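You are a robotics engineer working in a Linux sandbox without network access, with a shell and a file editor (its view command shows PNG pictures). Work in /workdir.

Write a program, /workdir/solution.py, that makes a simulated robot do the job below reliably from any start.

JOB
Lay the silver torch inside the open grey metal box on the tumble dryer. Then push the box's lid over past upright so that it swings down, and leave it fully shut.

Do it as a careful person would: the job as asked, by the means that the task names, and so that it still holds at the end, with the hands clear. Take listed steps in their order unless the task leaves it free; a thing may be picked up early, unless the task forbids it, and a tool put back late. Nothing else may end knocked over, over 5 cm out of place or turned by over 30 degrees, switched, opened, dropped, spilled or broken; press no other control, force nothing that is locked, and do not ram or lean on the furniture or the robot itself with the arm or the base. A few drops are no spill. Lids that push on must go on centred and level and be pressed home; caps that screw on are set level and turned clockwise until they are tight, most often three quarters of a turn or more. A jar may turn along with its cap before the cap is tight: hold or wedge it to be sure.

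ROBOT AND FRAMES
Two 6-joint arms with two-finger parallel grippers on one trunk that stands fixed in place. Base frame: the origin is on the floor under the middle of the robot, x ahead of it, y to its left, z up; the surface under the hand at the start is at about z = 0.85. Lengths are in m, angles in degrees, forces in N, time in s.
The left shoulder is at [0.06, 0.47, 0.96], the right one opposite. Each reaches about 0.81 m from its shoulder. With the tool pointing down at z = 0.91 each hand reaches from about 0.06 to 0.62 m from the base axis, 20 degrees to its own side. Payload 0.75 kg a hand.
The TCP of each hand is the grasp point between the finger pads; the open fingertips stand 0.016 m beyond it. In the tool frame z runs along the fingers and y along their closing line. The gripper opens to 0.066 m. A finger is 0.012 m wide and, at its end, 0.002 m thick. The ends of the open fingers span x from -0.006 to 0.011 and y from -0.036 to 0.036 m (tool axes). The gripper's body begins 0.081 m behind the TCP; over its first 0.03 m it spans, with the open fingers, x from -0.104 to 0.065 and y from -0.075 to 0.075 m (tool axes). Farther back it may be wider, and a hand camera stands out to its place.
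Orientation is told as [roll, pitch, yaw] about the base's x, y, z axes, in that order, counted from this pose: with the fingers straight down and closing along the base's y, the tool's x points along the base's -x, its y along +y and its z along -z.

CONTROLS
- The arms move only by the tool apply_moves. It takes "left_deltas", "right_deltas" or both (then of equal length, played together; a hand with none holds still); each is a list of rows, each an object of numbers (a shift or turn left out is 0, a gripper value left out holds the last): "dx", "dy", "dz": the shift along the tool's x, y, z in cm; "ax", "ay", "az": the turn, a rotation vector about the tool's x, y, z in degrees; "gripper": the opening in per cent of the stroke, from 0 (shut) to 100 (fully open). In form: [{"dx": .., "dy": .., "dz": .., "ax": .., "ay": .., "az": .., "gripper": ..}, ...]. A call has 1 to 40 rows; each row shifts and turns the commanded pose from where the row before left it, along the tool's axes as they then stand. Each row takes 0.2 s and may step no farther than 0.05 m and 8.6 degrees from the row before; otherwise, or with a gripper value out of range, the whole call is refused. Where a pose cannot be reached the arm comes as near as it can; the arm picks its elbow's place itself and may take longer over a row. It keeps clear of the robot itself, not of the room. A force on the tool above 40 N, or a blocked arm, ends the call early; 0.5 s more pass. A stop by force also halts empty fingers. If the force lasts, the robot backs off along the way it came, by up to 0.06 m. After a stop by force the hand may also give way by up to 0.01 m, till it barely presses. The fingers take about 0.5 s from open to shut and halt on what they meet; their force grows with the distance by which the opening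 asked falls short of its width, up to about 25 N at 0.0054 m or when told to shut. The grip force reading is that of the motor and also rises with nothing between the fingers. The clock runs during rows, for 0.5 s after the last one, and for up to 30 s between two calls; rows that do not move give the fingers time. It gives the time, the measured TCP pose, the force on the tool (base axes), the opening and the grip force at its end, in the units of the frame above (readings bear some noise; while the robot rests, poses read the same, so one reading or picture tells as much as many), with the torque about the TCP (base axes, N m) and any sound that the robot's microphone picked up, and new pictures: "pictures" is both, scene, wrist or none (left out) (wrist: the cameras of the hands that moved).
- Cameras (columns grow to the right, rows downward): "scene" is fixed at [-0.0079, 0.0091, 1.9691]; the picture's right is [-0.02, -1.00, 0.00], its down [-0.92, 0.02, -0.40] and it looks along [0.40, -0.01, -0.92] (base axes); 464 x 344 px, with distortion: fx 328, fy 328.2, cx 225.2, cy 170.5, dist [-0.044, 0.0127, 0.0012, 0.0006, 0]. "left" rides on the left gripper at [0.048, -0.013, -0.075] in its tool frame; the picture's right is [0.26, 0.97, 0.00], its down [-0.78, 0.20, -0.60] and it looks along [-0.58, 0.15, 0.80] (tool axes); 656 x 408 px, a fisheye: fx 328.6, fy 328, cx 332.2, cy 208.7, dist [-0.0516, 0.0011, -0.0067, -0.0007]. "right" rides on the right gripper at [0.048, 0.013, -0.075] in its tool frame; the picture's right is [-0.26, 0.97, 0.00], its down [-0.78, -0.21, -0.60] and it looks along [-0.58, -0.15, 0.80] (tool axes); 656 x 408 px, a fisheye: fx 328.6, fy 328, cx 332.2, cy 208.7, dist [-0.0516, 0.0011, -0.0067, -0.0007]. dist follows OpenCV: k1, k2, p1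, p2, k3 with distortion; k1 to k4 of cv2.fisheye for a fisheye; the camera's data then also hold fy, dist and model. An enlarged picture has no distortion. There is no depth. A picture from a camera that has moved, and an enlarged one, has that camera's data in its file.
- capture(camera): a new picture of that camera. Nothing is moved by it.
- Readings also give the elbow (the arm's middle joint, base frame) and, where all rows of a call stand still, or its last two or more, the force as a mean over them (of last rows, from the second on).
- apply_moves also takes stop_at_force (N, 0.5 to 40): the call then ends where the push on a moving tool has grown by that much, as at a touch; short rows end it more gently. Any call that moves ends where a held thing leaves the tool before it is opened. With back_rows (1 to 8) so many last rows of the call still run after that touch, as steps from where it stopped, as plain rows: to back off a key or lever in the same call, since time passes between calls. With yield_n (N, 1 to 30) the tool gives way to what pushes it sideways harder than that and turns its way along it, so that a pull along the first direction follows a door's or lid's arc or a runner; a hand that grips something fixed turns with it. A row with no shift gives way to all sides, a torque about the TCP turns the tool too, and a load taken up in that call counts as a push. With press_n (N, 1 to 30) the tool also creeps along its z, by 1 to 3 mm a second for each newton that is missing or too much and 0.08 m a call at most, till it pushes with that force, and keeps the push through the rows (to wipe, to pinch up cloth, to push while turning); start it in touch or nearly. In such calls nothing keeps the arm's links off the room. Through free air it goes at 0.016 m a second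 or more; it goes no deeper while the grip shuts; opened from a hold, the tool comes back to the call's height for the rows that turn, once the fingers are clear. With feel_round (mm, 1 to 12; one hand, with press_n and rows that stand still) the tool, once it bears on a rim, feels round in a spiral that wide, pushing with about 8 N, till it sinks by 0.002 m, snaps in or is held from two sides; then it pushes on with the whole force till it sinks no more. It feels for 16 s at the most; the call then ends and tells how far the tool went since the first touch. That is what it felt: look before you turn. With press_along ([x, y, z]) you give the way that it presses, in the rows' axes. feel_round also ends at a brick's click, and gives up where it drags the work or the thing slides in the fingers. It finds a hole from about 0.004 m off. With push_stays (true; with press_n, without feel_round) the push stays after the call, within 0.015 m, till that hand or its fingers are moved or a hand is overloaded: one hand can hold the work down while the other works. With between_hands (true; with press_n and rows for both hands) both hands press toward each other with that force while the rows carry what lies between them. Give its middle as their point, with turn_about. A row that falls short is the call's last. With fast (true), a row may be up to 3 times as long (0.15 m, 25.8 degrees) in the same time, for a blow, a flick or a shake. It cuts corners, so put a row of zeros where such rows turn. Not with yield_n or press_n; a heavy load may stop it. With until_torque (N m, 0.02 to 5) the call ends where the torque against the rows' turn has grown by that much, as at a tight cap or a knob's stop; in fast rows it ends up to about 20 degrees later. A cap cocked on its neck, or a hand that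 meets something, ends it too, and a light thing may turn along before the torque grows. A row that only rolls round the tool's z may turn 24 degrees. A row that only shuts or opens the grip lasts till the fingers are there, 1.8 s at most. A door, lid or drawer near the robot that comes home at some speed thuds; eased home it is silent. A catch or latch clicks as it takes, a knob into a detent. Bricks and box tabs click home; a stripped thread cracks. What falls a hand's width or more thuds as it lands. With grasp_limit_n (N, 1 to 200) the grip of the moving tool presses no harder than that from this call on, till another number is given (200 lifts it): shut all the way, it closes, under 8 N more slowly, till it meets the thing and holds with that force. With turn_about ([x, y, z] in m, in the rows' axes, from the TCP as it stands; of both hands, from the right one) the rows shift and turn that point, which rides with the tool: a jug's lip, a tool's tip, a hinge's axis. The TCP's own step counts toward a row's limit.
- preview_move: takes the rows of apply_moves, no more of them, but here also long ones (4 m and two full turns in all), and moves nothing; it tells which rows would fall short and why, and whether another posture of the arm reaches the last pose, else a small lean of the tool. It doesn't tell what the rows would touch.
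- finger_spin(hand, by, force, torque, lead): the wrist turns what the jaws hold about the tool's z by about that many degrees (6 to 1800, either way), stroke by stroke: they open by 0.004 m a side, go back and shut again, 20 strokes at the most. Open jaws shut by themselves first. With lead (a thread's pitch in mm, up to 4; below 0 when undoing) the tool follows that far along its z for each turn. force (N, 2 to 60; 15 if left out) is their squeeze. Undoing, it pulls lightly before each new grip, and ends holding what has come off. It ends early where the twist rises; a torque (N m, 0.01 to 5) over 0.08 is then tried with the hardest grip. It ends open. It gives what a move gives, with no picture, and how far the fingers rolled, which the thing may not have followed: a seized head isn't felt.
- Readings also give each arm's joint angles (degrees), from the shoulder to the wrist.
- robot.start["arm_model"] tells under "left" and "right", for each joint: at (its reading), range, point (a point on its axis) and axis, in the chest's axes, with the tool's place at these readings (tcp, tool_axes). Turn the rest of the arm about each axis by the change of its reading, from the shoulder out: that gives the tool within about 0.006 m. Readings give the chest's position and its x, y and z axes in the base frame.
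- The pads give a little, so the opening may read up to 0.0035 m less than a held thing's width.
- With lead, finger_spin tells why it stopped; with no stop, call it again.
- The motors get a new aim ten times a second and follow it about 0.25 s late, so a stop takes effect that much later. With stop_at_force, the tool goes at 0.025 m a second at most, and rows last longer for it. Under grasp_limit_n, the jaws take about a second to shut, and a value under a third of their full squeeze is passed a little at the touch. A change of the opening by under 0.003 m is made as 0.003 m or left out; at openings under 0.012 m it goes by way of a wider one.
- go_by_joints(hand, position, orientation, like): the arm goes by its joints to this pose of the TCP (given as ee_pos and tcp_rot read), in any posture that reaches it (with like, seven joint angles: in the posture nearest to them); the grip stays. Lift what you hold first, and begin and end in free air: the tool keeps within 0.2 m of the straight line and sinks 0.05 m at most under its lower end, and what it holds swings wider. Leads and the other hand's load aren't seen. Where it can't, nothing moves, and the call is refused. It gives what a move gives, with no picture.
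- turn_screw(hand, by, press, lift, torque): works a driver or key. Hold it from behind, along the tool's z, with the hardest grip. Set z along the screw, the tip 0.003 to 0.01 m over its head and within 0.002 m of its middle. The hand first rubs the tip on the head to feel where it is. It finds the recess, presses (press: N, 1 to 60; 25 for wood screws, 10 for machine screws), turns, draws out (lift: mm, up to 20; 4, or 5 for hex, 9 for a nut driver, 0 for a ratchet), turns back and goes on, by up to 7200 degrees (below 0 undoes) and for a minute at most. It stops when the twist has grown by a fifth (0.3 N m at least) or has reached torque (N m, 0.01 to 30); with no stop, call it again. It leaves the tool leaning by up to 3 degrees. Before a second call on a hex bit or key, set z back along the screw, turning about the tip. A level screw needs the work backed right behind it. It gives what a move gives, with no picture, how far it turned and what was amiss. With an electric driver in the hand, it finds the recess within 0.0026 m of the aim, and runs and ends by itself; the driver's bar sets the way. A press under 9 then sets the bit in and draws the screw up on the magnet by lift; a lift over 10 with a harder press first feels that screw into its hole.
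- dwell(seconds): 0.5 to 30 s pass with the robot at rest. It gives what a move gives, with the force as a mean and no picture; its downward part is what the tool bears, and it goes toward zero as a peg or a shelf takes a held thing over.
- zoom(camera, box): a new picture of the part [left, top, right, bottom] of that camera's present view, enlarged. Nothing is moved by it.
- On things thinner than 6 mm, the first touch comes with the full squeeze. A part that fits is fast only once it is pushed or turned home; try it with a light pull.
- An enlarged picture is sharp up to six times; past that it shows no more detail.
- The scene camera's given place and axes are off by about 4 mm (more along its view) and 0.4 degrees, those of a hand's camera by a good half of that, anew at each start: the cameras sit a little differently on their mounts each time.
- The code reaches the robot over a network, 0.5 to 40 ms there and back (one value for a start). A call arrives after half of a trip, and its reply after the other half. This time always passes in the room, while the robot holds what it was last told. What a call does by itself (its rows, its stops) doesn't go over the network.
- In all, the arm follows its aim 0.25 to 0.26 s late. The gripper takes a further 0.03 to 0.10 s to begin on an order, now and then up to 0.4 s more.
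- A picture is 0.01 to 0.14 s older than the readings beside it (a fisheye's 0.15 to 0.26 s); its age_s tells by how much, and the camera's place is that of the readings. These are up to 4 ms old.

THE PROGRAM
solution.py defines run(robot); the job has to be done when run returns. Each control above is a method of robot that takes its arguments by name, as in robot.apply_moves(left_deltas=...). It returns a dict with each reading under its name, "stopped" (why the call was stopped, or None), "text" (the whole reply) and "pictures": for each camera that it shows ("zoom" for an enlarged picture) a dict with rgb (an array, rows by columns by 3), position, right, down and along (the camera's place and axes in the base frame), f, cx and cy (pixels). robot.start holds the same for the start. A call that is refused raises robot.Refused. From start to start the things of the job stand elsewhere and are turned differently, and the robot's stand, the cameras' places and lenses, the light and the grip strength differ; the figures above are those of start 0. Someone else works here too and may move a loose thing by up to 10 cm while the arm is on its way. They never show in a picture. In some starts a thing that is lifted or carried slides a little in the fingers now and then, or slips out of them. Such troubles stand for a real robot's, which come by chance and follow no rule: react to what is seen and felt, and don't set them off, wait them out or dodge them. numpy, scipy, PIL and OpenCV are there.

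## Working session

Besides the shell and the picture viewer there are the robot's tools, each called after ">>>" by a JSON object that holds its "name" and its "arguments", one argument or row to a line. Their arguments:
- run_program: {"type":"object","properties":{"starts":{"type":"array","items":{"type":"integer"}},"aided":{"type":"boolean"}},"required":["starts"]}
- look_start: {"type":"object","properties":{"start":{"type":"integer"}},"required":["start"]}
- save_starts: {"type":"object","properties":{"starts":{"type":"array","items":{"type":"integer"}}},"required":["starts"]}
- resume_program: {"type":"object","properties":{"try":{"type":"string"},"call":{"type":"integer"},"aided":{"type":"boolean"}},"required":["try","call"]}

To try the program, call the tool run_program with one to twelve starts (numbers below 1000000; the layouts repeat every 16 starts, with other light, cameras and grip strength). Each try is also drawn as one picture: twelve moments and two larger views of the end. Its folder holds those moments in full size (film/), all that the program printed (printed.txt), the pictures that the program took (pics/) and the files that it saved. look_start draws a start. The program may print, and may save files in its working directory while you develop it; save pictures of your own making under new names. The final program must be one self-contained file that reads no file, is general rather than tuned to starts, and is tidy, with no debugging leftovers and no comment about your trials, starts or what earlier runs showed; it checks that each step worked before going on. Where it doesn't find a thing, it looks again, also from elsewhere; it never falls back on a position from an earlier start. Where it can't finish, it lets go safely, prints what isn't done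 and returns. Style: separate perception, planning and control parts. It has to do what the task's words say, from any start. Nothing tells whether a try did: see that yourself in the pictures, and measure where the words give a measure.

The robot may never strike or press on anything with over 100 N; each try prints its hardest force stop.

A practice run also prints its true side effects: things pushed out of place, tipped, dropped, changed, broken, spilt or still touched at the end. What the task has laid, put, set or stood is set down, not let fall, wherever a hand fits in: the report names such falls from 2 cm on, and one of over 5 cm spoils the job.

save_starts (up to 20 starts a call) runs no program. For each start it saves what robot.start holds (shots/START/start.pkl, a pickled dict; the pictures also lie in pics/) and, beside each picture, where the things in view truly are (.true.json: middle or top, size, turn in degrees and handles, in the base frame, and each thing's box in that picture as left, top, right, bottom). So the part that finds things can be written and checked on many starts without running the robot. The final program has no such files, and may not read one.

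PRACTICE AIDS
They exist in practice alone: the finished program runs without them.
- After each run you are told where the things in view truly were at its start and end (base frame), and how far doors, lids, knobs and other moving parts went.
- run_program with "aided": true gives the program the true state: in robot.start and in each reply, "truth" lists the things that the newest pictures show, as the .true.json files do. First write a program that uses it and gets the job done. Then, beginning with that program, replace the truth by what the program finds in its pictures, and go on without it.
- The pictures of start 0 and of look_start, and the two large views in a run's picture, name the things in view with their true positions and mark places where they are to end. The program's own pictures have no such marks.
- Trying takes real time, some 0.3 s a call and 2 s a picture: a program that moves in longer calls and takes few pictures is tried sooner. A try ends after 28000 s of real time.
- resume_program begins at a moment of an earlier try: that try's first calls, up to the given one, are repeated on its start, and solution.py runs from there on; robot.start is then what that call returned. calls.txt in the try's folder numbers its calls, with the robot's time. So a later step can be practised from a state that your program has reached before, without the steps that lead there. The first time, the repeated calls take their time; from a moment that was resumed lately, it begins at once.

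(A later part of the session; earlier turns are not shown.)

>>> {"name": "run_program", "arguments": {
  "starts": [1010,1011,1012,1013,1014,1015,1016,1017,1018,1019]
}}

```text
start 1010: the program ran to its end; ended at 143 s after 63 calls; force stops 0; side effects: none; picture: runs/026_start1010/film.png
truly, at the start (base frame, m): torch middle [0.495, 0.321, 0.872], turned -110.0 degrees; cash box top [0.545, 0.041, 0.854], turned 180.0 degrees; cash box lid middle [0.545, -0.089, 0.984], turned to 105.0 degrees (shut 0.0, open 105.0); washing machine program dial middle [0.396, -0.445, 0.776], turned to -0.0 degrees (shut 0.0, open 315.0); tumble dryer water tank middle [0.458, 0.398, 0.768], slid to 0.0 (shut 0.0, open 0.2)
truly, at the end (base frame, m): torch middle [0.537, 0.04, 0.876], turned -31.0 degrees; cash box lid middle [0.545, 0.043, 0.926], turned to -0.0 degrees (shut 0.0, open 105.0); washing machine program dial middle [0.396, -0.445, 0.776], turned to -0.0 degrees (shut 0.0, open 315.0); tumble dryer water tank middle [0.458, 0.398, 0.768], slid to 0.0 (shut 0.0, open 0.2)
truly, parts that move: cash box lid turns from 0 (shut) to 105 (open) degrees: 105 at the start, -0 to 105 on the way, -0 at the end; washing machine program dial turns from 0 (shut) to 315 (open) degrees: -0 at the start, -0 to -0 on the way, -0 at the end; tumble dryer water tank slides from 0 (shut) to 200 (open) mm: 0 at the start, 0 to 0 on the way, 0 at the end; tumble dryer power button slides from 0 (shut) to 2 (open) mm: -0 at the start, -0 to -0 on the way, -0 at the end; tumble dryer program dial turns from 0 (shut) to 315 (open) degrees: -0 at the start, -0 to -0 on the way, -0 at the end; tumble dryer start button slides from 0 (shut) to 2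 (open) mm: -0 at the start, -0 to -0 on the way, -0 at the end; peg jaw turns from 0 (shut) to 14 (open) degrees: -0 at the start, -0 to -0 on the way, -0 at the end; peg jaw turns from 0 (shut) to 14 (open) degrees: -0 at the start, -0 to -0 on the way, -0 at the end
The torch is in the box and the lid is shut.

start 1011: the program ran to its end; ended at 195 s after 86 calls; force stops 0; side effects: none; picture: runs/026_start1011/film.png
truly, at the start (base frame, m): torch middle [0.531, 0.332, 0.872], turned 68.0 degrees; cash box top [0.545, 0.091, 0.854], turned 180.0 degrees; cash box lid middle [0.545, -0.039, 0.984], turned to 105.0 degrees (shut 0.0, open 105.0); washing machine program dial middle [0.396, -0.395, 0.776], turned to -0.0 degrees (shut 0.0, open 315.0); tumble dryer water tank middle [0.458, 0.448, 0.768], slid to 0.0 (shut 0.0, open 0.2); tumble dryer program dial middle [0.376, 0.265, 0.776], turned to -0.0 degrees (shut 0.0, open 315.0)
truly, at the end (base frame, m): torch middle [0.564, 0.097, 0.874], turned 3.0 degrees; cash box lid middle [0.544, 0.095, 0.926], turned to -0.0 degrees (shut 0.0, open 105.0); washing machine program dial middle [0.396, -0.395, 0.776], turned to -0.0 degrees (shut 0.0, open 315.0); tumble dryer water tank middle [0.458, 0.448, 0.768], slid to 0.0 (shut 0.0, open 0.2); tumble dryer program dial middle [0.376, 0.265, 0.776], turned to -0.0 degrees (shut 0.0, open 315.0)
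truly, parts that move: cash box lid turns from 0 (shut) to 105 (open) degrees: 105 at the start, -0 to 105 on the way, -0 at the end; washing machine program dial turns from 0 (shut) to 315 (open) degrees: -0 at the start, -0 to -0 on the way, -0 at the end; tumble dryer water tank slides from 0 (shut) to 200 (open) mm: 0 at the start, 0 to 0 on the way, 0 at the end; tumble dryer program dial turns from 0 (shut) to 315 (open) degrees: -0 at the start, -0 to -0 on the way, -0 at the end; tumble dryer power button slides from 0 (shut) to 2 (open) mm: -0 at the start, -0 to -0 on the way, -0 at the end; tumble dryer start button slides from 0 (shut) to 2 (open) mm: -0 at the start, -0 to -0 on the way, -0 at the end; peg jaw turns from 0 (shut) to 14 (open) degrees: -0 at the start, -0 to -0 on the way, -0 at the end; peg jaw turns from 0 (shut) to 14 (open) degrees: -0 at the start, -0 to -0 on the way, -0 at the end
Looking again, as the hand's camera does not show the torch where it was.
The torch is in the box and the lid is shut.

start 1012: the program ran to its end; ended at 134 s after 63 calls; force stops 0; side effects: none; picture: runs/026_start1012/film.png
truly, at the start (base frame, m): torch middle [0.395, 0.092, 0.872], turned 60.0 degrees; cash box top [0.495, -0.059, 0.854], turned 180.0 degrees; cash box lid middle [0.495, -0.189, 0.984], turned to 105.0 degrees (shut 0.0, open 105.0); washing machine program dial middle [0.346, -0.545, 0.776], turned to -0.0 degrees (shut 0.0, open 315.0); pink towel middle [0.438, 0.845, 1.173], its own corners [[0.458, 0.708, 1.055], [0.45, 0.962, 1.061], [0.433, 0.972, 1.056], [0.426, 0.723, 1.061]], 14% lying open; washing machine soap drawer middle [0.437, -0.364, 0.77], slid to 0.0 (shut 0.0, open 0.2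); tumble dryer water tank middle [0.408, 0.298, 0.768], slid to 0.0 (shut 0.0, open 0.2)
truly, at the end (base frame, m): torch middle [0.51, -0.071, 0.876], turned 150.0 degrees; cash box lid middle [0.493, -0.056, 0.926], turned to -0.0 degrees (shut 0.0, open 105.0); washing machine program dial middle [0.346, -0.545, 0.776], turned to -0.0 degrees (shut 0.0, open 315.0); washing machine soap drawer middle [0.437, -0.364, 0.77], slid to 0.0 (shut 0.0, open 0.2); tumble dryer water tank middle [0.408, 0.298, 0.768], slid to 0.0 (shut 0.0, open 0.2)
truly, parts that move: cash box lid turns from 0 (shut) to 105 (open) degrees: 105 at the start, -0 to 105 on the way, -0 at the end; washing machine program dial turns from 0 (shut) to 315 (open) degrees: -0 at the start, -0 to -0 on the way, -0 at the end; washing machine soap drawer slides from 0 (shut) to 200 (open) mm: 0 at the start, 0 to 0 on the way, 0 at the end; tumble dryer water tank slides from 0 (shut) to 200 (open) mm: 0 at the start, 0 to 0 on the way, 0 at the end; tumble dryer power button slides from 0 (shut) to 2 (open) mm: -0 at the start, -0 to -0 on the way, -0 at the end; tumble dryer program dial turns from 0 (shut) to 315 (open) degrees: -0 at the start, -0 to -0 on the way, -0 at the end; tumble dryer start button slides from 0 (shut) to 2 (open) mm: -0 at the start, -0 to -0 on the way, -0 at the end; peg jaw turns from 0 (shut) to 14 (open) degrees: -0 at the start, -0 to -0 on the way, -0 at the end
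The torch is in the box and the lid is shut.

start 1013: the program ran to its end; ended at 142 s after 62 calls; force stops 0; side effects: none; picture: runs/026_start1013/film.png
truly, at the start (base frame, m): torch middle [0.373, 0.196, 0.872], turned -80.0 degrees; cash box top [0.445, -0.059, 0.854], turned 180.0 degrees; cash box lid middle [0.445, -0.189, 0.984], turned to 105.0 degrees (shut 0.0, open 105.0); pink towel middle [0.388, 0.845, 1.173], its own corners [[0.408, 0.708, 1.055], [0.4, 0.962, 1.061], [0.383, 0.972, 1.056], [0.376, 0.723, 1.061]], 14% lying open; washing machine program dial middle [0.296, -0.545, 0.776], turned to -0.0 degrees (shut 0.0, open 315.0); washing machine soap drawer middle [0.387, -0.364, 0.77], slid to 0.0 (shut 0.0, open 0.2); tumble dryer water tank middle [0.358, 0.298, 0.768], slid to 0.0 (shut 0.0, open 0.2); clothes peg middle [0.548, 0.298, 0.855], turned -45.0 degrees; peg jaw middle [0.555, 0.3, 0.855], turned to -0.0 degrees (shut 0.0, open 14.0); laundry liquid bottle middle [0.693, -0.432, 0.97], turned -91.0 degrees; starch bottle middle [0.69, -0.524, 0.97], turned -77.0 degrees
truly, at the end (base frame, m): torch middle [0.439, -0.07, 0.876], turned -18.0 degrees; cash box lid middle [0.445, -0.052, 0.926], turned to -0.0 degrees (shut 0.0, open 105.0); washing machine program dial middle [0.296, -0.545, 0.776], turned to -0.0 degrees (shut 0.0, open 315.0); washing machine soap drawer middle [0.387, -0.364, 0.77], slid to 0.0 (shut 0.0, open 0.2); tumble dryer water tank middle [0.358, 0.298, 0.768], slid to 0.0 (shut 0.0, open 0.2); clothes peg middle [0.548, 0.298, 0.855], turned -45.0 degrees; peg jaw middle [0.555, 0.3, 0.855], turned to -0.0 degrees (shut 0.0, open 14.0); laundry liquid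 bottle middle [0.693, -0.432, 0.97], turned -91.0 degrees
truly, parts that move: cash box lid turns from 0 (shut) to 105 (open) degrees: 105 at the start, -0 to 105 on the way, -0 at the end; washing machine program dial turns from 0 (shut) to 315 (open) degrees: -0 at the start, -0 to -0 on the way, -0 at the end; washing machine soap drawer slides from 0 (shut) to 200 (open) mm: 0 at the start, 0 to 0 on the way, 0 at the end; tumble dryer water tank slides from 0 (shut) to 200 (open) mm: 0 at the start, 0 to 0 on the way, 0 at the end; peg jaw turns from 0 (shut) to 14 (open) degrees: -0 at the start, -0 to -0 on the way, -0 at the end; tumble dryer power button slides from 0 (shut) to 2 (open) mm: -0 at the start, -0 to -0 on the way, -0 at the end; tumble dryer program dial turns from 0 (shut) to 315 (open) degrees: -0 at the start, -0 to -0 on the way, -0 at the end; tumble dryer start button slides from 0 (shut) to 2 (open) mm: -0 at the start, -0 to -0 on the way, -0 at the end
The torch is in the box and the lid is shut.

start 1014: the program ran to its end; ended at 134 s after 63 calls; force stops 0; side effects: none; picture: runs/026_start1014/film.png
truly, at the start (base frame, m): torch middle [0.482, 0.311, 0.872], turned 36.0 degrees; cash box top [0.545, -0.009, 0.854], turned 180.0 degrees; cash box lid middle [0.545, -0.139, 0.984], turned to 105.0 degrees (shut 0.0, open 105.0); washing machine program dial middle [0.396, -0.495, 0.776], turned to -0.0 degrees (shut 0.0, open 315.0); tumble dryer water tank middle [0.458, 0.348, 0.768], slid to 0.0 (shut 0.0, open 0.2)
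truly, at the end (base frame, m): torch middle [0.565, -0.019, 0.876], turned -22.0 degrees; cash box lid middle [0.545, -0.006, 0.926], turned to -0.0 degrees (shut 0.0, open 105.0); washing machine program dial middle [0.396, -0.495, 0.776], turned to -0.0 degrees (shut 0.0, open 315.0); tumble dryer water tank middle [0.458, 0.348, 0.768], slid to 0.0 (shut 0.0, open 0.2)
truly, parts that move: cash box lid turns from 0 (shut) to 105 (open) degrees: 105 at the start, -0 to 105 on the way, -0 at the end; washing machine program dial turns from 0 (shut) to 315 (open) degrees: -0 at the start, -0 to -0 on the way, -0 at the end; tumble dryer water tank slides from 0 (shut) to 200 (open) mm: 0 at the start, 0 to 0 on the way, 0 at the end; tumble dryer power button slides from 0 (shut) to 2 (open) mm: -0 at the start, -0 to -0 on the way, -0 at the end; tumble dryer program dial turns from 0 (shut) to 315 (open) degrees: -0 at the start, -0 to -0 on the way, -0 at the end; tumble dryer start button slides from 0 (shut) to 2 (open) mm: -0 at the start, -0 to -0 on the way, -0 at the end; peg jaw turns from 0 (shut) to 14 (open) degrees: -0 at the start, -0 to -0 on the way, -0 at the end; peg jaw turns from 0 (shut) to 14 (open) degrees: -0 at the start, -0 to -0 on the way, -0 at the end
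The torch is in the box and the lid is shut.

start 1015: the program ran to its end; ended at 136 s after 62 calls; force stops 0; side effects: none; picture: runs/026_start1015/film.png
truly, at the start (base frame, m): torch middle [0.371, 0.283, 0.872], turned -160.0 degrees; cash box top [0.445, 0.041, 0.854], turned 180.0 degrees; cash box lid middle [0.445, -0.089, 0.984], turned to 105.0 degrees (shut 0.0, open 105.0); washing machine program dial middle [0.296, -0.445, 0.776], turned to -0.0 degrees (shut 0.0, open 315.0); clothes peg middle [0.548, 0.398, 0.855], turned -45.0 degrees; tumble dryer water tank middle [0.358, 0.398, 0.768], slid to 0.0 (shut 0.0, open 0.2); peg jaw middle [0.555, 0.4, 0.855], turned to -0.0 degrees (shut 0.0, open 14.0); clothes peg middle [0.592, 0.379, 0.855], turned -70.0 degrees; peg jaw middle [0.6, 0.378, 0.855], turned to -0.0 degrees (shut 0.0, open 14.0); washing machine soap drawer middle [0.387, -0.264, 0.77], slid to 0.0 (shut 0.0, open 0.2); starch bottle middle [0.69, -0.424, 0.97], turned -77.0 degrees
truly, at the end (base frame, m): torch middle [0.454, 0.046, 0.876], turned -1.0 degrees; cash box lid middle [0.444, 0.047, 0.926], turned to -0.0 degrees (shut 0.0, open 105.0); washing machine program dial middle [0.296, -0.445, 0.776], turned to -0.0 degrees (shut 0.0, open 315.0); clothes peg middle [0.548, 0.398, 0.855], turned -45.0 degrees; tumble dryer water tank middle [0.358, 0.398, 0.768], slid to 0.0 (shut 0.0, open 0.2); peg jaw middle [0.555, 0.4, 0.855], turned to -0.0 degrees (shut 0.0, open 14.0); clothes peg middle [0.592, 0.379, 0.855], turned -70.0 degrees; peg jaw middle [0.6, 0.378, 0.855], turned to -0.0 degrees (shut 0.0, open 14.0); washing machine soap drawer middle [0.387, -0.264, 0.77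], slid to 0.0 (shut 0.0, open 0.2)
truly, parts that move: cash box lid turns from 0 (shut) to 105 (open) degrees: 105 at the start, -0 to 105 on the way, -0 at the end; washing machine program dial turns from 0 (shut) to 315 (open) degrees: -0 at the start, -0 to -0 on the way, -0 at the end; tumble dryer water tank slides from 0 (shut) to 200 (open) mm: 0 at the start, 0 to 0 on the way, 0 at the end; peg jaw turns from 0 (shut) to 14 (open) degrees: -0 at the start, -0 to -0 on the way, -0 at the end; peg jaw turns from 0 (shut) to 14 (open) degrees: -0 at the start, -0 to -0 on the way, -0 at the end; washing machine soap drawer slides from 0 (shut) to 200 (open) mm: 0 at the start, 0 to 0 on the way, 0 at the end; tumble dryer power button slides from 0 (shut) to 2 (open) mm: -0 at the start, -0 to -0 on the way, -0 at the end; tumble dryer program dial turns from 0 (shut) to 315 (open) degrees: -0 at the start, -0 to -0 on the way, -0 at the end
The torch is in the box and the lid is shut.

start 1016: the program ran to its end; ended at 147 s after 63 calls; force stops 0; side effects: none; picture: runs/026_start1016/film.png
truly, at the start (base frame, m): torch middle [0.396, 0.131, 0.872], turned -129.0 degrees; cash box top [0.495, -0.059, 0.854], turned 180.0 degrees; cash box lid middle [0.495, -0.189, 0.984], turned to 105.0 degrees (shut 0.0, open 105.0); washing machine program dial middle [0.346, -0.545, 0.776], turned to -0.0 degrees (shut 0.0, open 315.0); pink towel middle [0.438, 0.845, 1.173], its own corners [[0.458, 0.708, 1.055], [0.45, 0.962, 1.061], [0.433, 0.972, 1.056], [0.426, 0.723, 1.061]], 14% lying open; washing machine soap drawer middle [0.437, -0.364, 0.77], slid to 0.0 (shut 0.0, open 0.2); tumble dryer water tank middle [0.408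, 0.298, 0.768], slid to 0.0 (shut 0.0, open 0.2)
truly, at the end (base frame, m): torch middle [0.51, -0.07, 0.876], turned -27.0 degrees; cash box lid middle [0.495, -0.057, 0.926], turned to -0.0 degrees (shut 0.0, open 105.0); washing machine program dial middle [0.346, -0.545, 0.776], turned to -0.0 degrees (shut 0.0, open 315.0); washing machine soap drawer middle [0.437, -0.364, 0.77], slid to 0.0 (shut 0.0, open 0.2); tumble dryer water tank middle [0.408, 0.298, 0.768], slid to 0.0 (shut 0.0, open 0.2)
truly, parts that move: cash box lid turns from 0 (shut) to 105 (open) degrees: 105 at the start, -0 to 105 on the way, -0 at the end; washing machine program dial turns from 0 (shut) to 315 (open) degrees: -0 at the start, -0 to -0 on the way, -0 at the end; washing machine soap drawer slides from 0 (shut) to 200 (open) mm: 0 at the start, 0 to 0 on the way, 0 at the end; tumble dryer water tank slides from 0 (shut) to 200 (open) mm: 0 at the start, 0 to 0 on the way, 0 at the end; tumble dryer power button slides from 0 (shut) to 2 (open) mm: -0 at the start, -0 to -0 on the way, -0 at the end; tumble dryer program dial turns from 0 (shut) to 315 (open) degrees: -0 at the start, -0 to -0 on the way, -0 at the end; tumble dryer start button slides from 0 (shut) to 2 (open) mm: -0 at the start, -0 to -0 on the way, -0 at the end; peg jaw turns from 0 (shut) to 14 (open) degrees: -0 at the start, -0 to -0 on the way, -0 at the end
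The torch is in the box and the lid is shut.

start 1017: the program ran to its end; ended at 148 s after 64 calls; force stops 0; side effects: none; picture: runs/026_start1017/film.png
truly, at the start (base frame, m): torch middle [0.351, 0.249, 0.872], turned -87.0 degrees; cash box top [0.445, -0.059, 0.854], turned 180.0 degrees; cash box lid middle [0.445, -0.189, 0.984], turned to 105.0 degrees (shut 0.0, open 105.0); pink towel middle [0.388, 0.845, 1.173], its own corners [[0.408, 0.708, 1.055], [0.4, 0.962, 1.061], [0.383, 0.972, 1.056], [0.376, 0.723, 1.061]], 14% lying open; washing machine program dial middle [0.296, -0.545, 0.776], turned to -0.0 degrees (shut 0.0, open 315.0); washing machine soap drawer middle [0.387, -0.364, 0.77], slid to 0.0 (shut 0.0, open 0.2); tumble dryer water tank middle [0.358, 0.298, 0.768], slid to 0.0 (shut 0.0, open 0.2); clothes peg middle [0.548, 0.298, 0.855], turned -45.0 degrees; peg jaw middle [0.555, 0.3, 0.855], turned to -0.0 degrees (shut 0.0, open 14.0); laundry liquid bottle middle [0.693, -0.432, 0.97], turned -91.0 degrees; starch bottle middle [0.69, -0.524, 0.97], turned -77.0 degrees
truly, at the end (base frame, m): torch middle [0.436, -0.075, 0.876], turned -21.0 degrees; cash box lid middle [0.445, -0.057, 0.926], turned to -0.0 degrees (shut 0.0, open 105.0); washing machine program dial middle [0.296, -0.545, 0.776], turned to -0.0 degrees (shut 0.0, open 315.0); washing machine soap drawer middle [0.387, -0.364, 0.77], slid to 0.0 (shut 0.0, open 0.2); tumble dryer water tank middle [0.358, 0.298, 0.768], slid to 0.0 (shut 0.0, open 0.2); clothes peg middle [0.548, 0.298, 0.855], turned -45.0 degrees; peg jaw middle [0.555, 0.3, 0.855], turned to -0.0 degrees (shut 0.0, open 14.0); laundry liquid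 bottle middle [0.693, -0.432, 0.97], turned -91.0 degrees
truly, parts that move: cash box lid turns from 0 (shut) to 105 (open) degrees: 105 at the start, -0 to 105 on the way, -0 at the end; washing machine program dial turns from 0 (shut) to 315 (open) degrees: -0 at the start, -0 to -0 on the way, -0 at the end; washing machine soap drawer slides from 0 (shut) to 200 (open) mm: 0 at the start, 0 to 0 on the way, 0 at the end; tumble dryer water tank slides from 0 (shut) to 200 (open) mm: 0 at the start, 0 to 0 on the way, 0 at the end; peg jaw turns from 0 (shut) to 14 (open) degrees: -0 at the start, -0 to -0 on the way, -0 at the end; tumble dryer power button slides from 0 (shut) to 2 (open) mm: -0 at the start, -0 to -0 on the way, -0 at the end; tumble dryer program dial turns from 0 (shut) to 315 (open) degrees: -0 at the start, -0 to -0 on the way, -0 at the end; tumble dryer start button slides from 0 (shut) to 2 (open) mm: -0 at the start, -0 to -0 on the way, -0 at the end
The torch is in the box and the lid is shut.

start 1018: the program ran to its end; ended at 193 s after 85 calls; force stops 0; side effects: none; picture: runs/026_start1018/film.png
truly, at the start (base frame, m): torch middle [0.354, 0.204, 0.872], turned -68.0 degrees; cash box top [0.445, -0.059, 0.854], turned 180.0 degrees; cash box lid middle [0.445, -0.189, 0.984], turned to 105.0 degrees (shut 0.0, open 105.0); pink towel middle [0.388, 0.845, 1.173], its own corners [[0.408, 0.708, 1.055], [0.4, 0.962, 1.061], [0.383, 0.972, 1.056], [0.376, 0.723, 1.061]], 14% lying open; washing machine program dial middle [0.296, -0.545, 0.776], turned to -0.0 degrees (shut 0.0, open 315.0); washing machine soap drawer middle [0.387, -0.364, 0.77], slid to 0.0 (shut 0.0, open 0.2);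 tumble dryer water tank middle [0.358, 0.298, 0.768], slid to 0.0 (shut 0.0, open 0.2); clothes peg middle [0.548, 0.298, 0.855], turned -45.0 degrees; peg jaw middle [0.555, 0.3, 0.855], turned to -0.0 degrees (shut 0.0, open 14.0); laundry liquid bottle middle [0.693, -0.432, 0.97], turned -91.0 degrees; starch bottle middle [0.69, -0.524, 0.97], turned -77.0 degrees
truly, at the end (base frame, m): torch middle [0.438, -0.067, 0.876], turned -23.0 degrees; cash box lid middle [0.445, -0.053, 0.926], turned to -0.0 degrees (shut 0.0, open 105.0); washing machine program dial middle [0.296, -0.545, 0.776], turned to -0.0 degrees (shut 0.0, open 315.0); washing machine soap drawer middle [0.387, -0.364, 0.77], slid to 0.0 (shut 0.0, open 0.2); tumble dryer water tank middle [0.358, 0.298, 0.768], slid to 0.0 (shut 0.0, open 0.2); clothes peg middle [0.548, 0.298, 0.855], turned -45.0 degrees; peg jaw middle [0.555, 0.3, 0.855], turned to -0.0 degrees (shut 0.0, open 14.0)
truly, parts that move: cash box lid turns from 0 (shut) to 105 (open) degrees: 105 at the start, -0 to 105 on the way, -0 at the end; washing machine program dial turns from 0 (shut) to 315 (open) degrees: -0 at the start, -0 to -0 on the way, -0 at the end; washing machine soap drawer slides from 0 (shut) to 200 (open) mm: 0 at the start, 0 to 0 on the way, 0 at the end; tumble dryer water tank slides from 0 (shut) to 200 (open) mm: 0 at the start, 0 to 0 on the way, 0 at the end; peg jaw turns from 0 (shut) to 14 (open) degrees: -0 at the start, -0 to -0 on the way, -0 at the end; tumble dryer power button slides from 0 (shut) to 2 (open) mm: -0 at the start, -0 to -0 on the way, -0 at the end; tumble dryer program dial turns from 0 (shut) to 315 (open) degrees: -0 at the start, -0 to -0 on the way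, -0 at the end; tumble dryer start button slides from 0 (shut) to 2 (open) mm: -0 at the start, -0 to -0 on the way, -0 at the end
Looking again, as the hand's camera does not show the torch where it was.
The torch is in the box and the lid is shut.

start 1019: the program ran to its end; ended at 257 s after 117 calls; force stops 0; side effects: none; picture: runs/026_start1019/film.png
truly, at the start (base frame, m): torch middle [0.469, 0.108, 0.872], turned 174.0 degrees; cash box top [0.545, -0.059, 0.854], turned 180.0 degrees; cash box lid middle [0.545, -0.189, 0.984], turned to 105.0 degrees (shut 0.0, open 105.0); washing machine program dial middle [0.396, -0.545, 0.776], turned to -0.0 degrees (shut 0.0, open 315.0); pink towel middle [0.488, 0.845, 1.173], its own corners [[0.508, 0.708, 1.055], [0.5, 0.962, 1.061], [0.483, 0.972, 1.056], [0.476, 0.723, 1.061]], 14% lying open; washing machine soap drawer middle [0.487, -0.364, 0.77], slid to 0.0 (shut 0.0, open 0.2)
truly, at the end (base frame, m): torch middle [0.515, -0.038, 0.875], turned 149.0 degrees; cash box lid middle [0.543, -0.05, 0.926], turned to -0.0 degrees (shut 0.0, open 105.0); washing machine program dial middle [0.396, -0.545, 0.776], turned to -0.0 degrees (shut 0.0, open 315.0); washing machine soap drawer middle [0.487, -0.364, 0.77], slid to 0.0 (shut 0.0, open 0.2)
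truly, parts that move: cash box lid turns from 0 (shut) to 105 (open) degrees: 105 at the start, -0 to 105 on the way, -0 at the end; washing machine program dial turns from 0 (shut) to 315 (open) degrees: -0 at the start, -0 to -0 on the way, -0 at the end; washing machine soap drawer slides from 0 (shut) to 200 (open) mm: 0 at the start, 0 to 0 on the way, 0 at the end; tumble dryer power button slides from 0 (shut) to 2 (open) mm: -0 at the start, -0 to -0 on the way, -0 at the end; tumble dryer program dial turns from 0 (shut) to 315 (open) degrees: -0 at the start, -0 to -0 on the way, -0 at the end; tumble dryer start button slides from 0 (shut) to 2 (open) mm: -0 at the start, -0 to -0 on the way, -0 at the end; peg jaw turns from 0 (shut) to 14 (open) degrees: -0 at the start, -0 to -0 on the way, -0 at the end; peg jaw turns from 0 (shut) to 14 (open) degrees: -0 at the start, -0 to -0 on the way, -0 at the end
Looking again, as the hand's camera does not show the torch where it was.
Looking again, as the torch is not between the fingers.
The torch is in the box and the lid is shut.
```

View /workdir/runs/026_start1019/film.png

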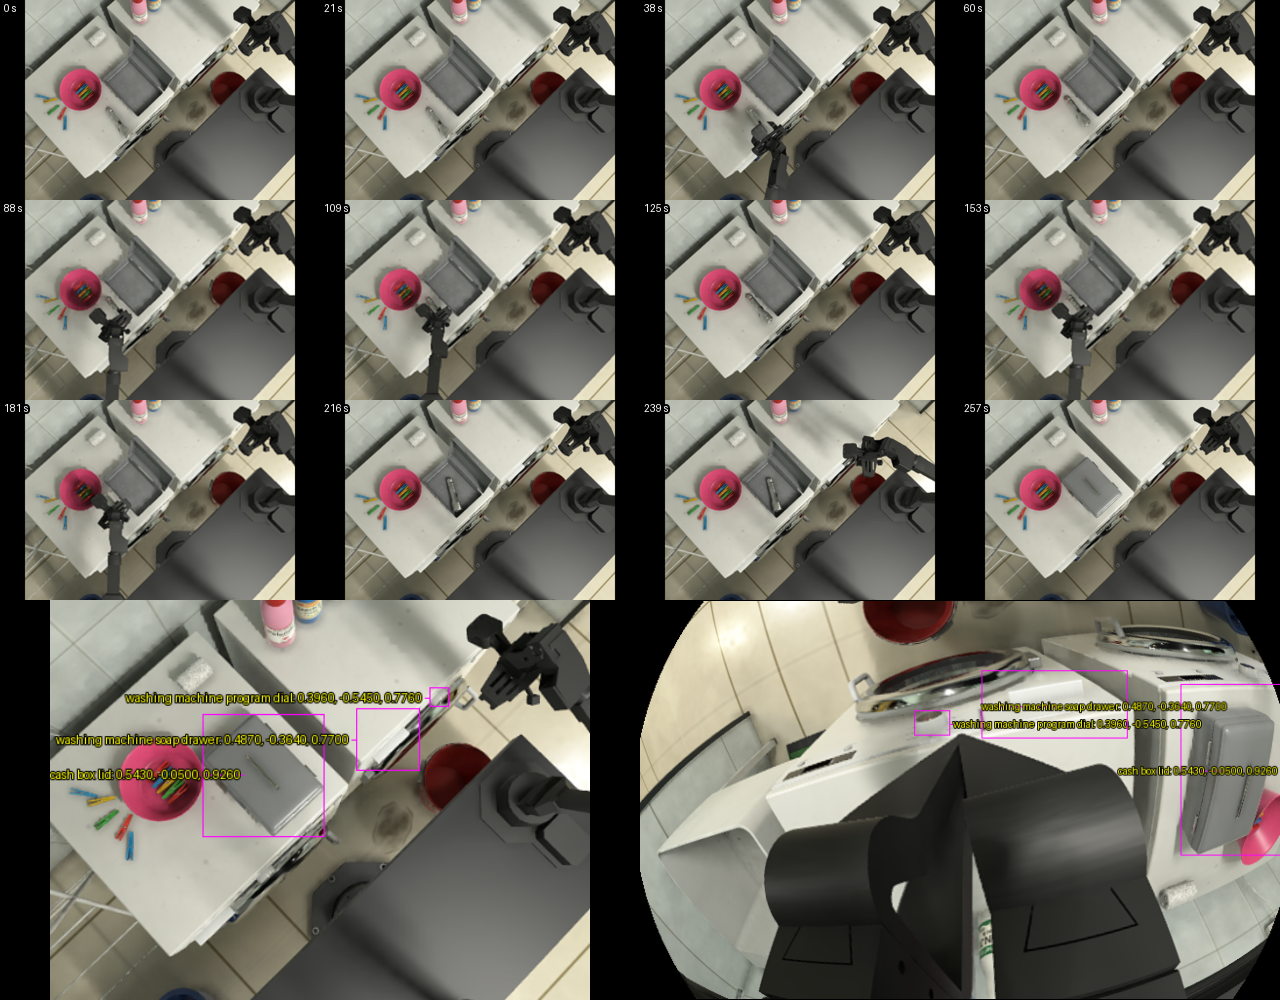

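View /workdir/runs/026_start1011/film.png

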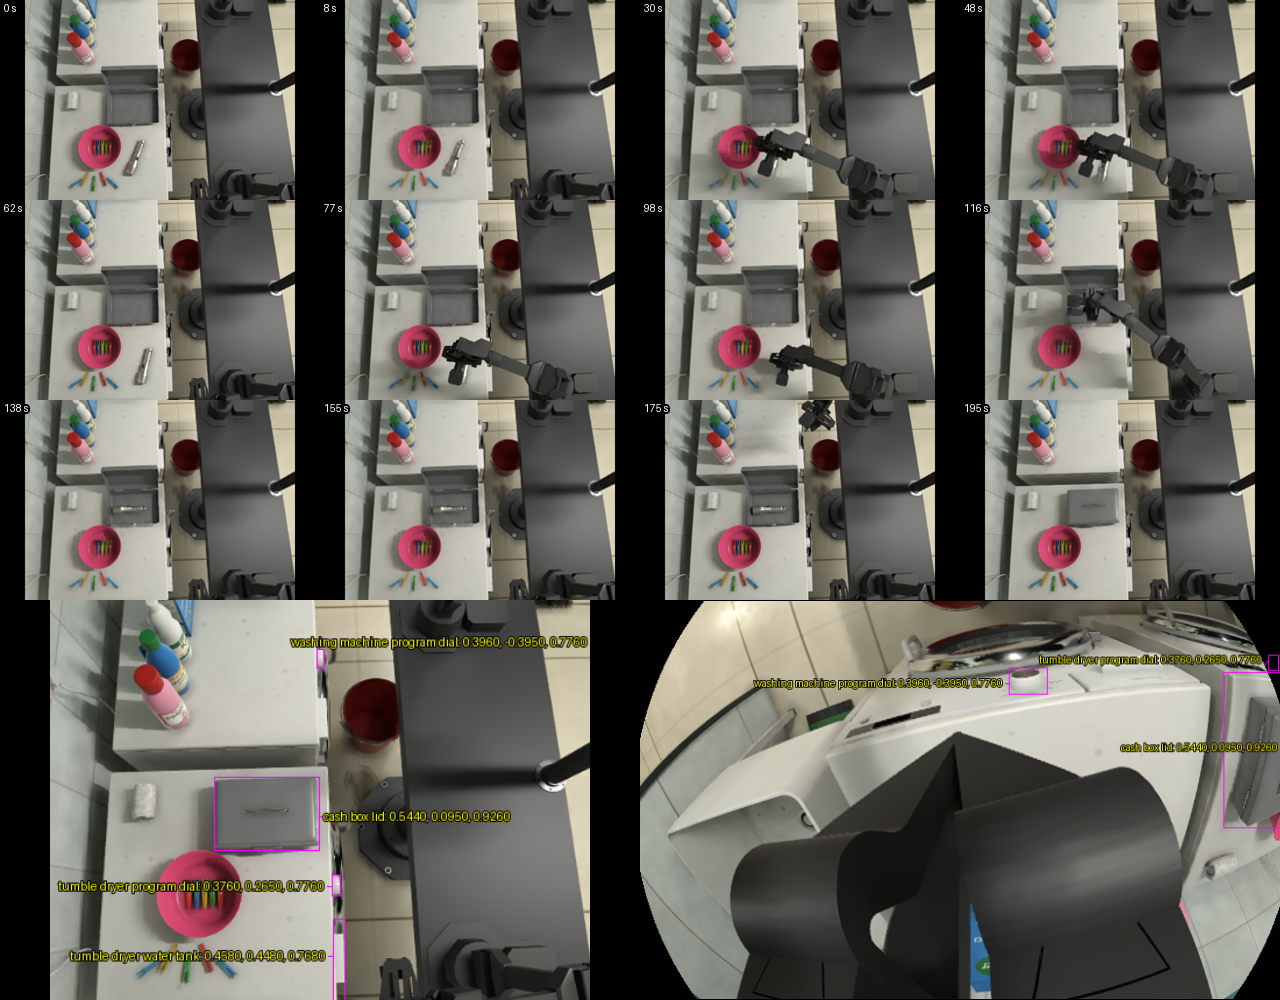

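```bash
cd /workdir; cat runs/026_start1019/calls.txt | awk '{printf "%s:%s:%s ", $1,$2,substr($4,1,5)}'; echo; ls runs/026_start1019/pics | grep png | tr '\n' ' '
```

```text
1:0.1:captu 2:2.3:zoom 3:2.9:captu 4:6.2:zoom 5:13.3:zoom 6:20.8:captu 7:29.0:apply 8:29.1:captu 9:30.6:apply 10:30.6:captu 11:32.0:apply 12:37.9:apply 13:37.9:captu 14:40.6:zoom 15:42.7:apply 16:42.7:captu 17:47.2:apply 18:47.2:captu 19:54.9:apply 20:59.2:apply 21:60.4:apply 22:60.4:captu 23:62.7:zoom 24:63.2:captu 25:63.3:zoom 26:70.0:captu 27:77.4:apply 28:77.4:captu 29:79.6:apply 30:79.6:captu 31:81.8:apply 32:88.2:apply 33:88.2:captu 34:90.7:zoom 35:92.8:apply 36:92.8:captu 37:96.8:apply 38:96.9:captu 39:103.5:apply 40:105.0:apply 41:105.9:apply 42:106.9:apply 43:107.8:apply 44:109.1:apply 45:109.8:apply 46:109.9:captu 47:113.5:apply 48:116.2:apply 49:117.5:apply 50:118.9:apply 51:123.4:apply 52:124.7:apply 53:124.8:captu 54:126.9:zoom 55:127.5:captu 56:127.5:zoom 57:133.9:captu 58:141.8:apply 59:141.8:captu 60:144.0:apply 61:144.0:captu 62:146.0:apply 63:152.7:apply 64:152.7:captu 65:155.4:zoom 66:157.5:apply 67:157.5:captu 68:161.6:apply 69:161.6:captu 70:168.3:apply 71:170.1:apply 72:171.0:apply 73:171.9:apply 74:172.8:apply 75:174.2:apply 76:174.9:apply 77:174.9:captu 78:178.7:apply 79:181.2:apply 80:185.1:apply 81:185.1:captu 82:187.8:zoom 83:188.4:captu 84:193.4:apply 85:196.0:apply 86:197.1:apply 87:198.2:apply 88:199.2:apply 89:200.1:apply 90:201.0:apply 91:201.9:apply 92:202.9:apply 93:203.8:apply 94:205.1:apply 95:207.9:apply 96:214.8:apply 97:216.1:apply 98:216.2:captu 99:218.4:zoom 100:219.0:captu 101:219.1:zoom 102:226.5:zoom 103:234.2:captu 104:235.8:apply 105:238.6:apply 106:238.6:captu 107:238.6:zoom 108:238.9:captu 109:241.5:zoom 110:243.0:apply 111:245.6:apply 112:249.5:apply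 113:250.8:apply 114:254.2:apply 115:256.9:apply 116:256.9:captu 117:256.9:zoom 
000_left.png 000_right.png 000_scene.png 001_scene.png 002_zoom.png 003_scene.png 004_zoom.png 005_zoom.png 007_scene.png 010_left.png 012_left.png 016_scene.png 017_zoom.png 019_left.png 022_left.png 028_scene.png 029_zoom.png 030_scene.png 031_zoom.png 032_scene.png 035_left.png 037_left.png 041_scene.png 042_zoom.png 044_left.png 047_left.png 057_left.png 066_scene.png 067_zoom.png 068_scene.png 069_zoom.png 070_scene.png 073_left.png 075_left.png 079_scene.png 080_zoom.png 082_left.png 085_left.png 094_left.png 099_scene.png 100_zoom.png 101_left.png 118_scene.png 119_zoom.png 120_scene.png 121_zoom.png 122_zoom.png 123_scene.png 126_scene.png 127_zoom.png 128_scene.png 129_zoom.png 137_scene.png 138_zoom.png 
```

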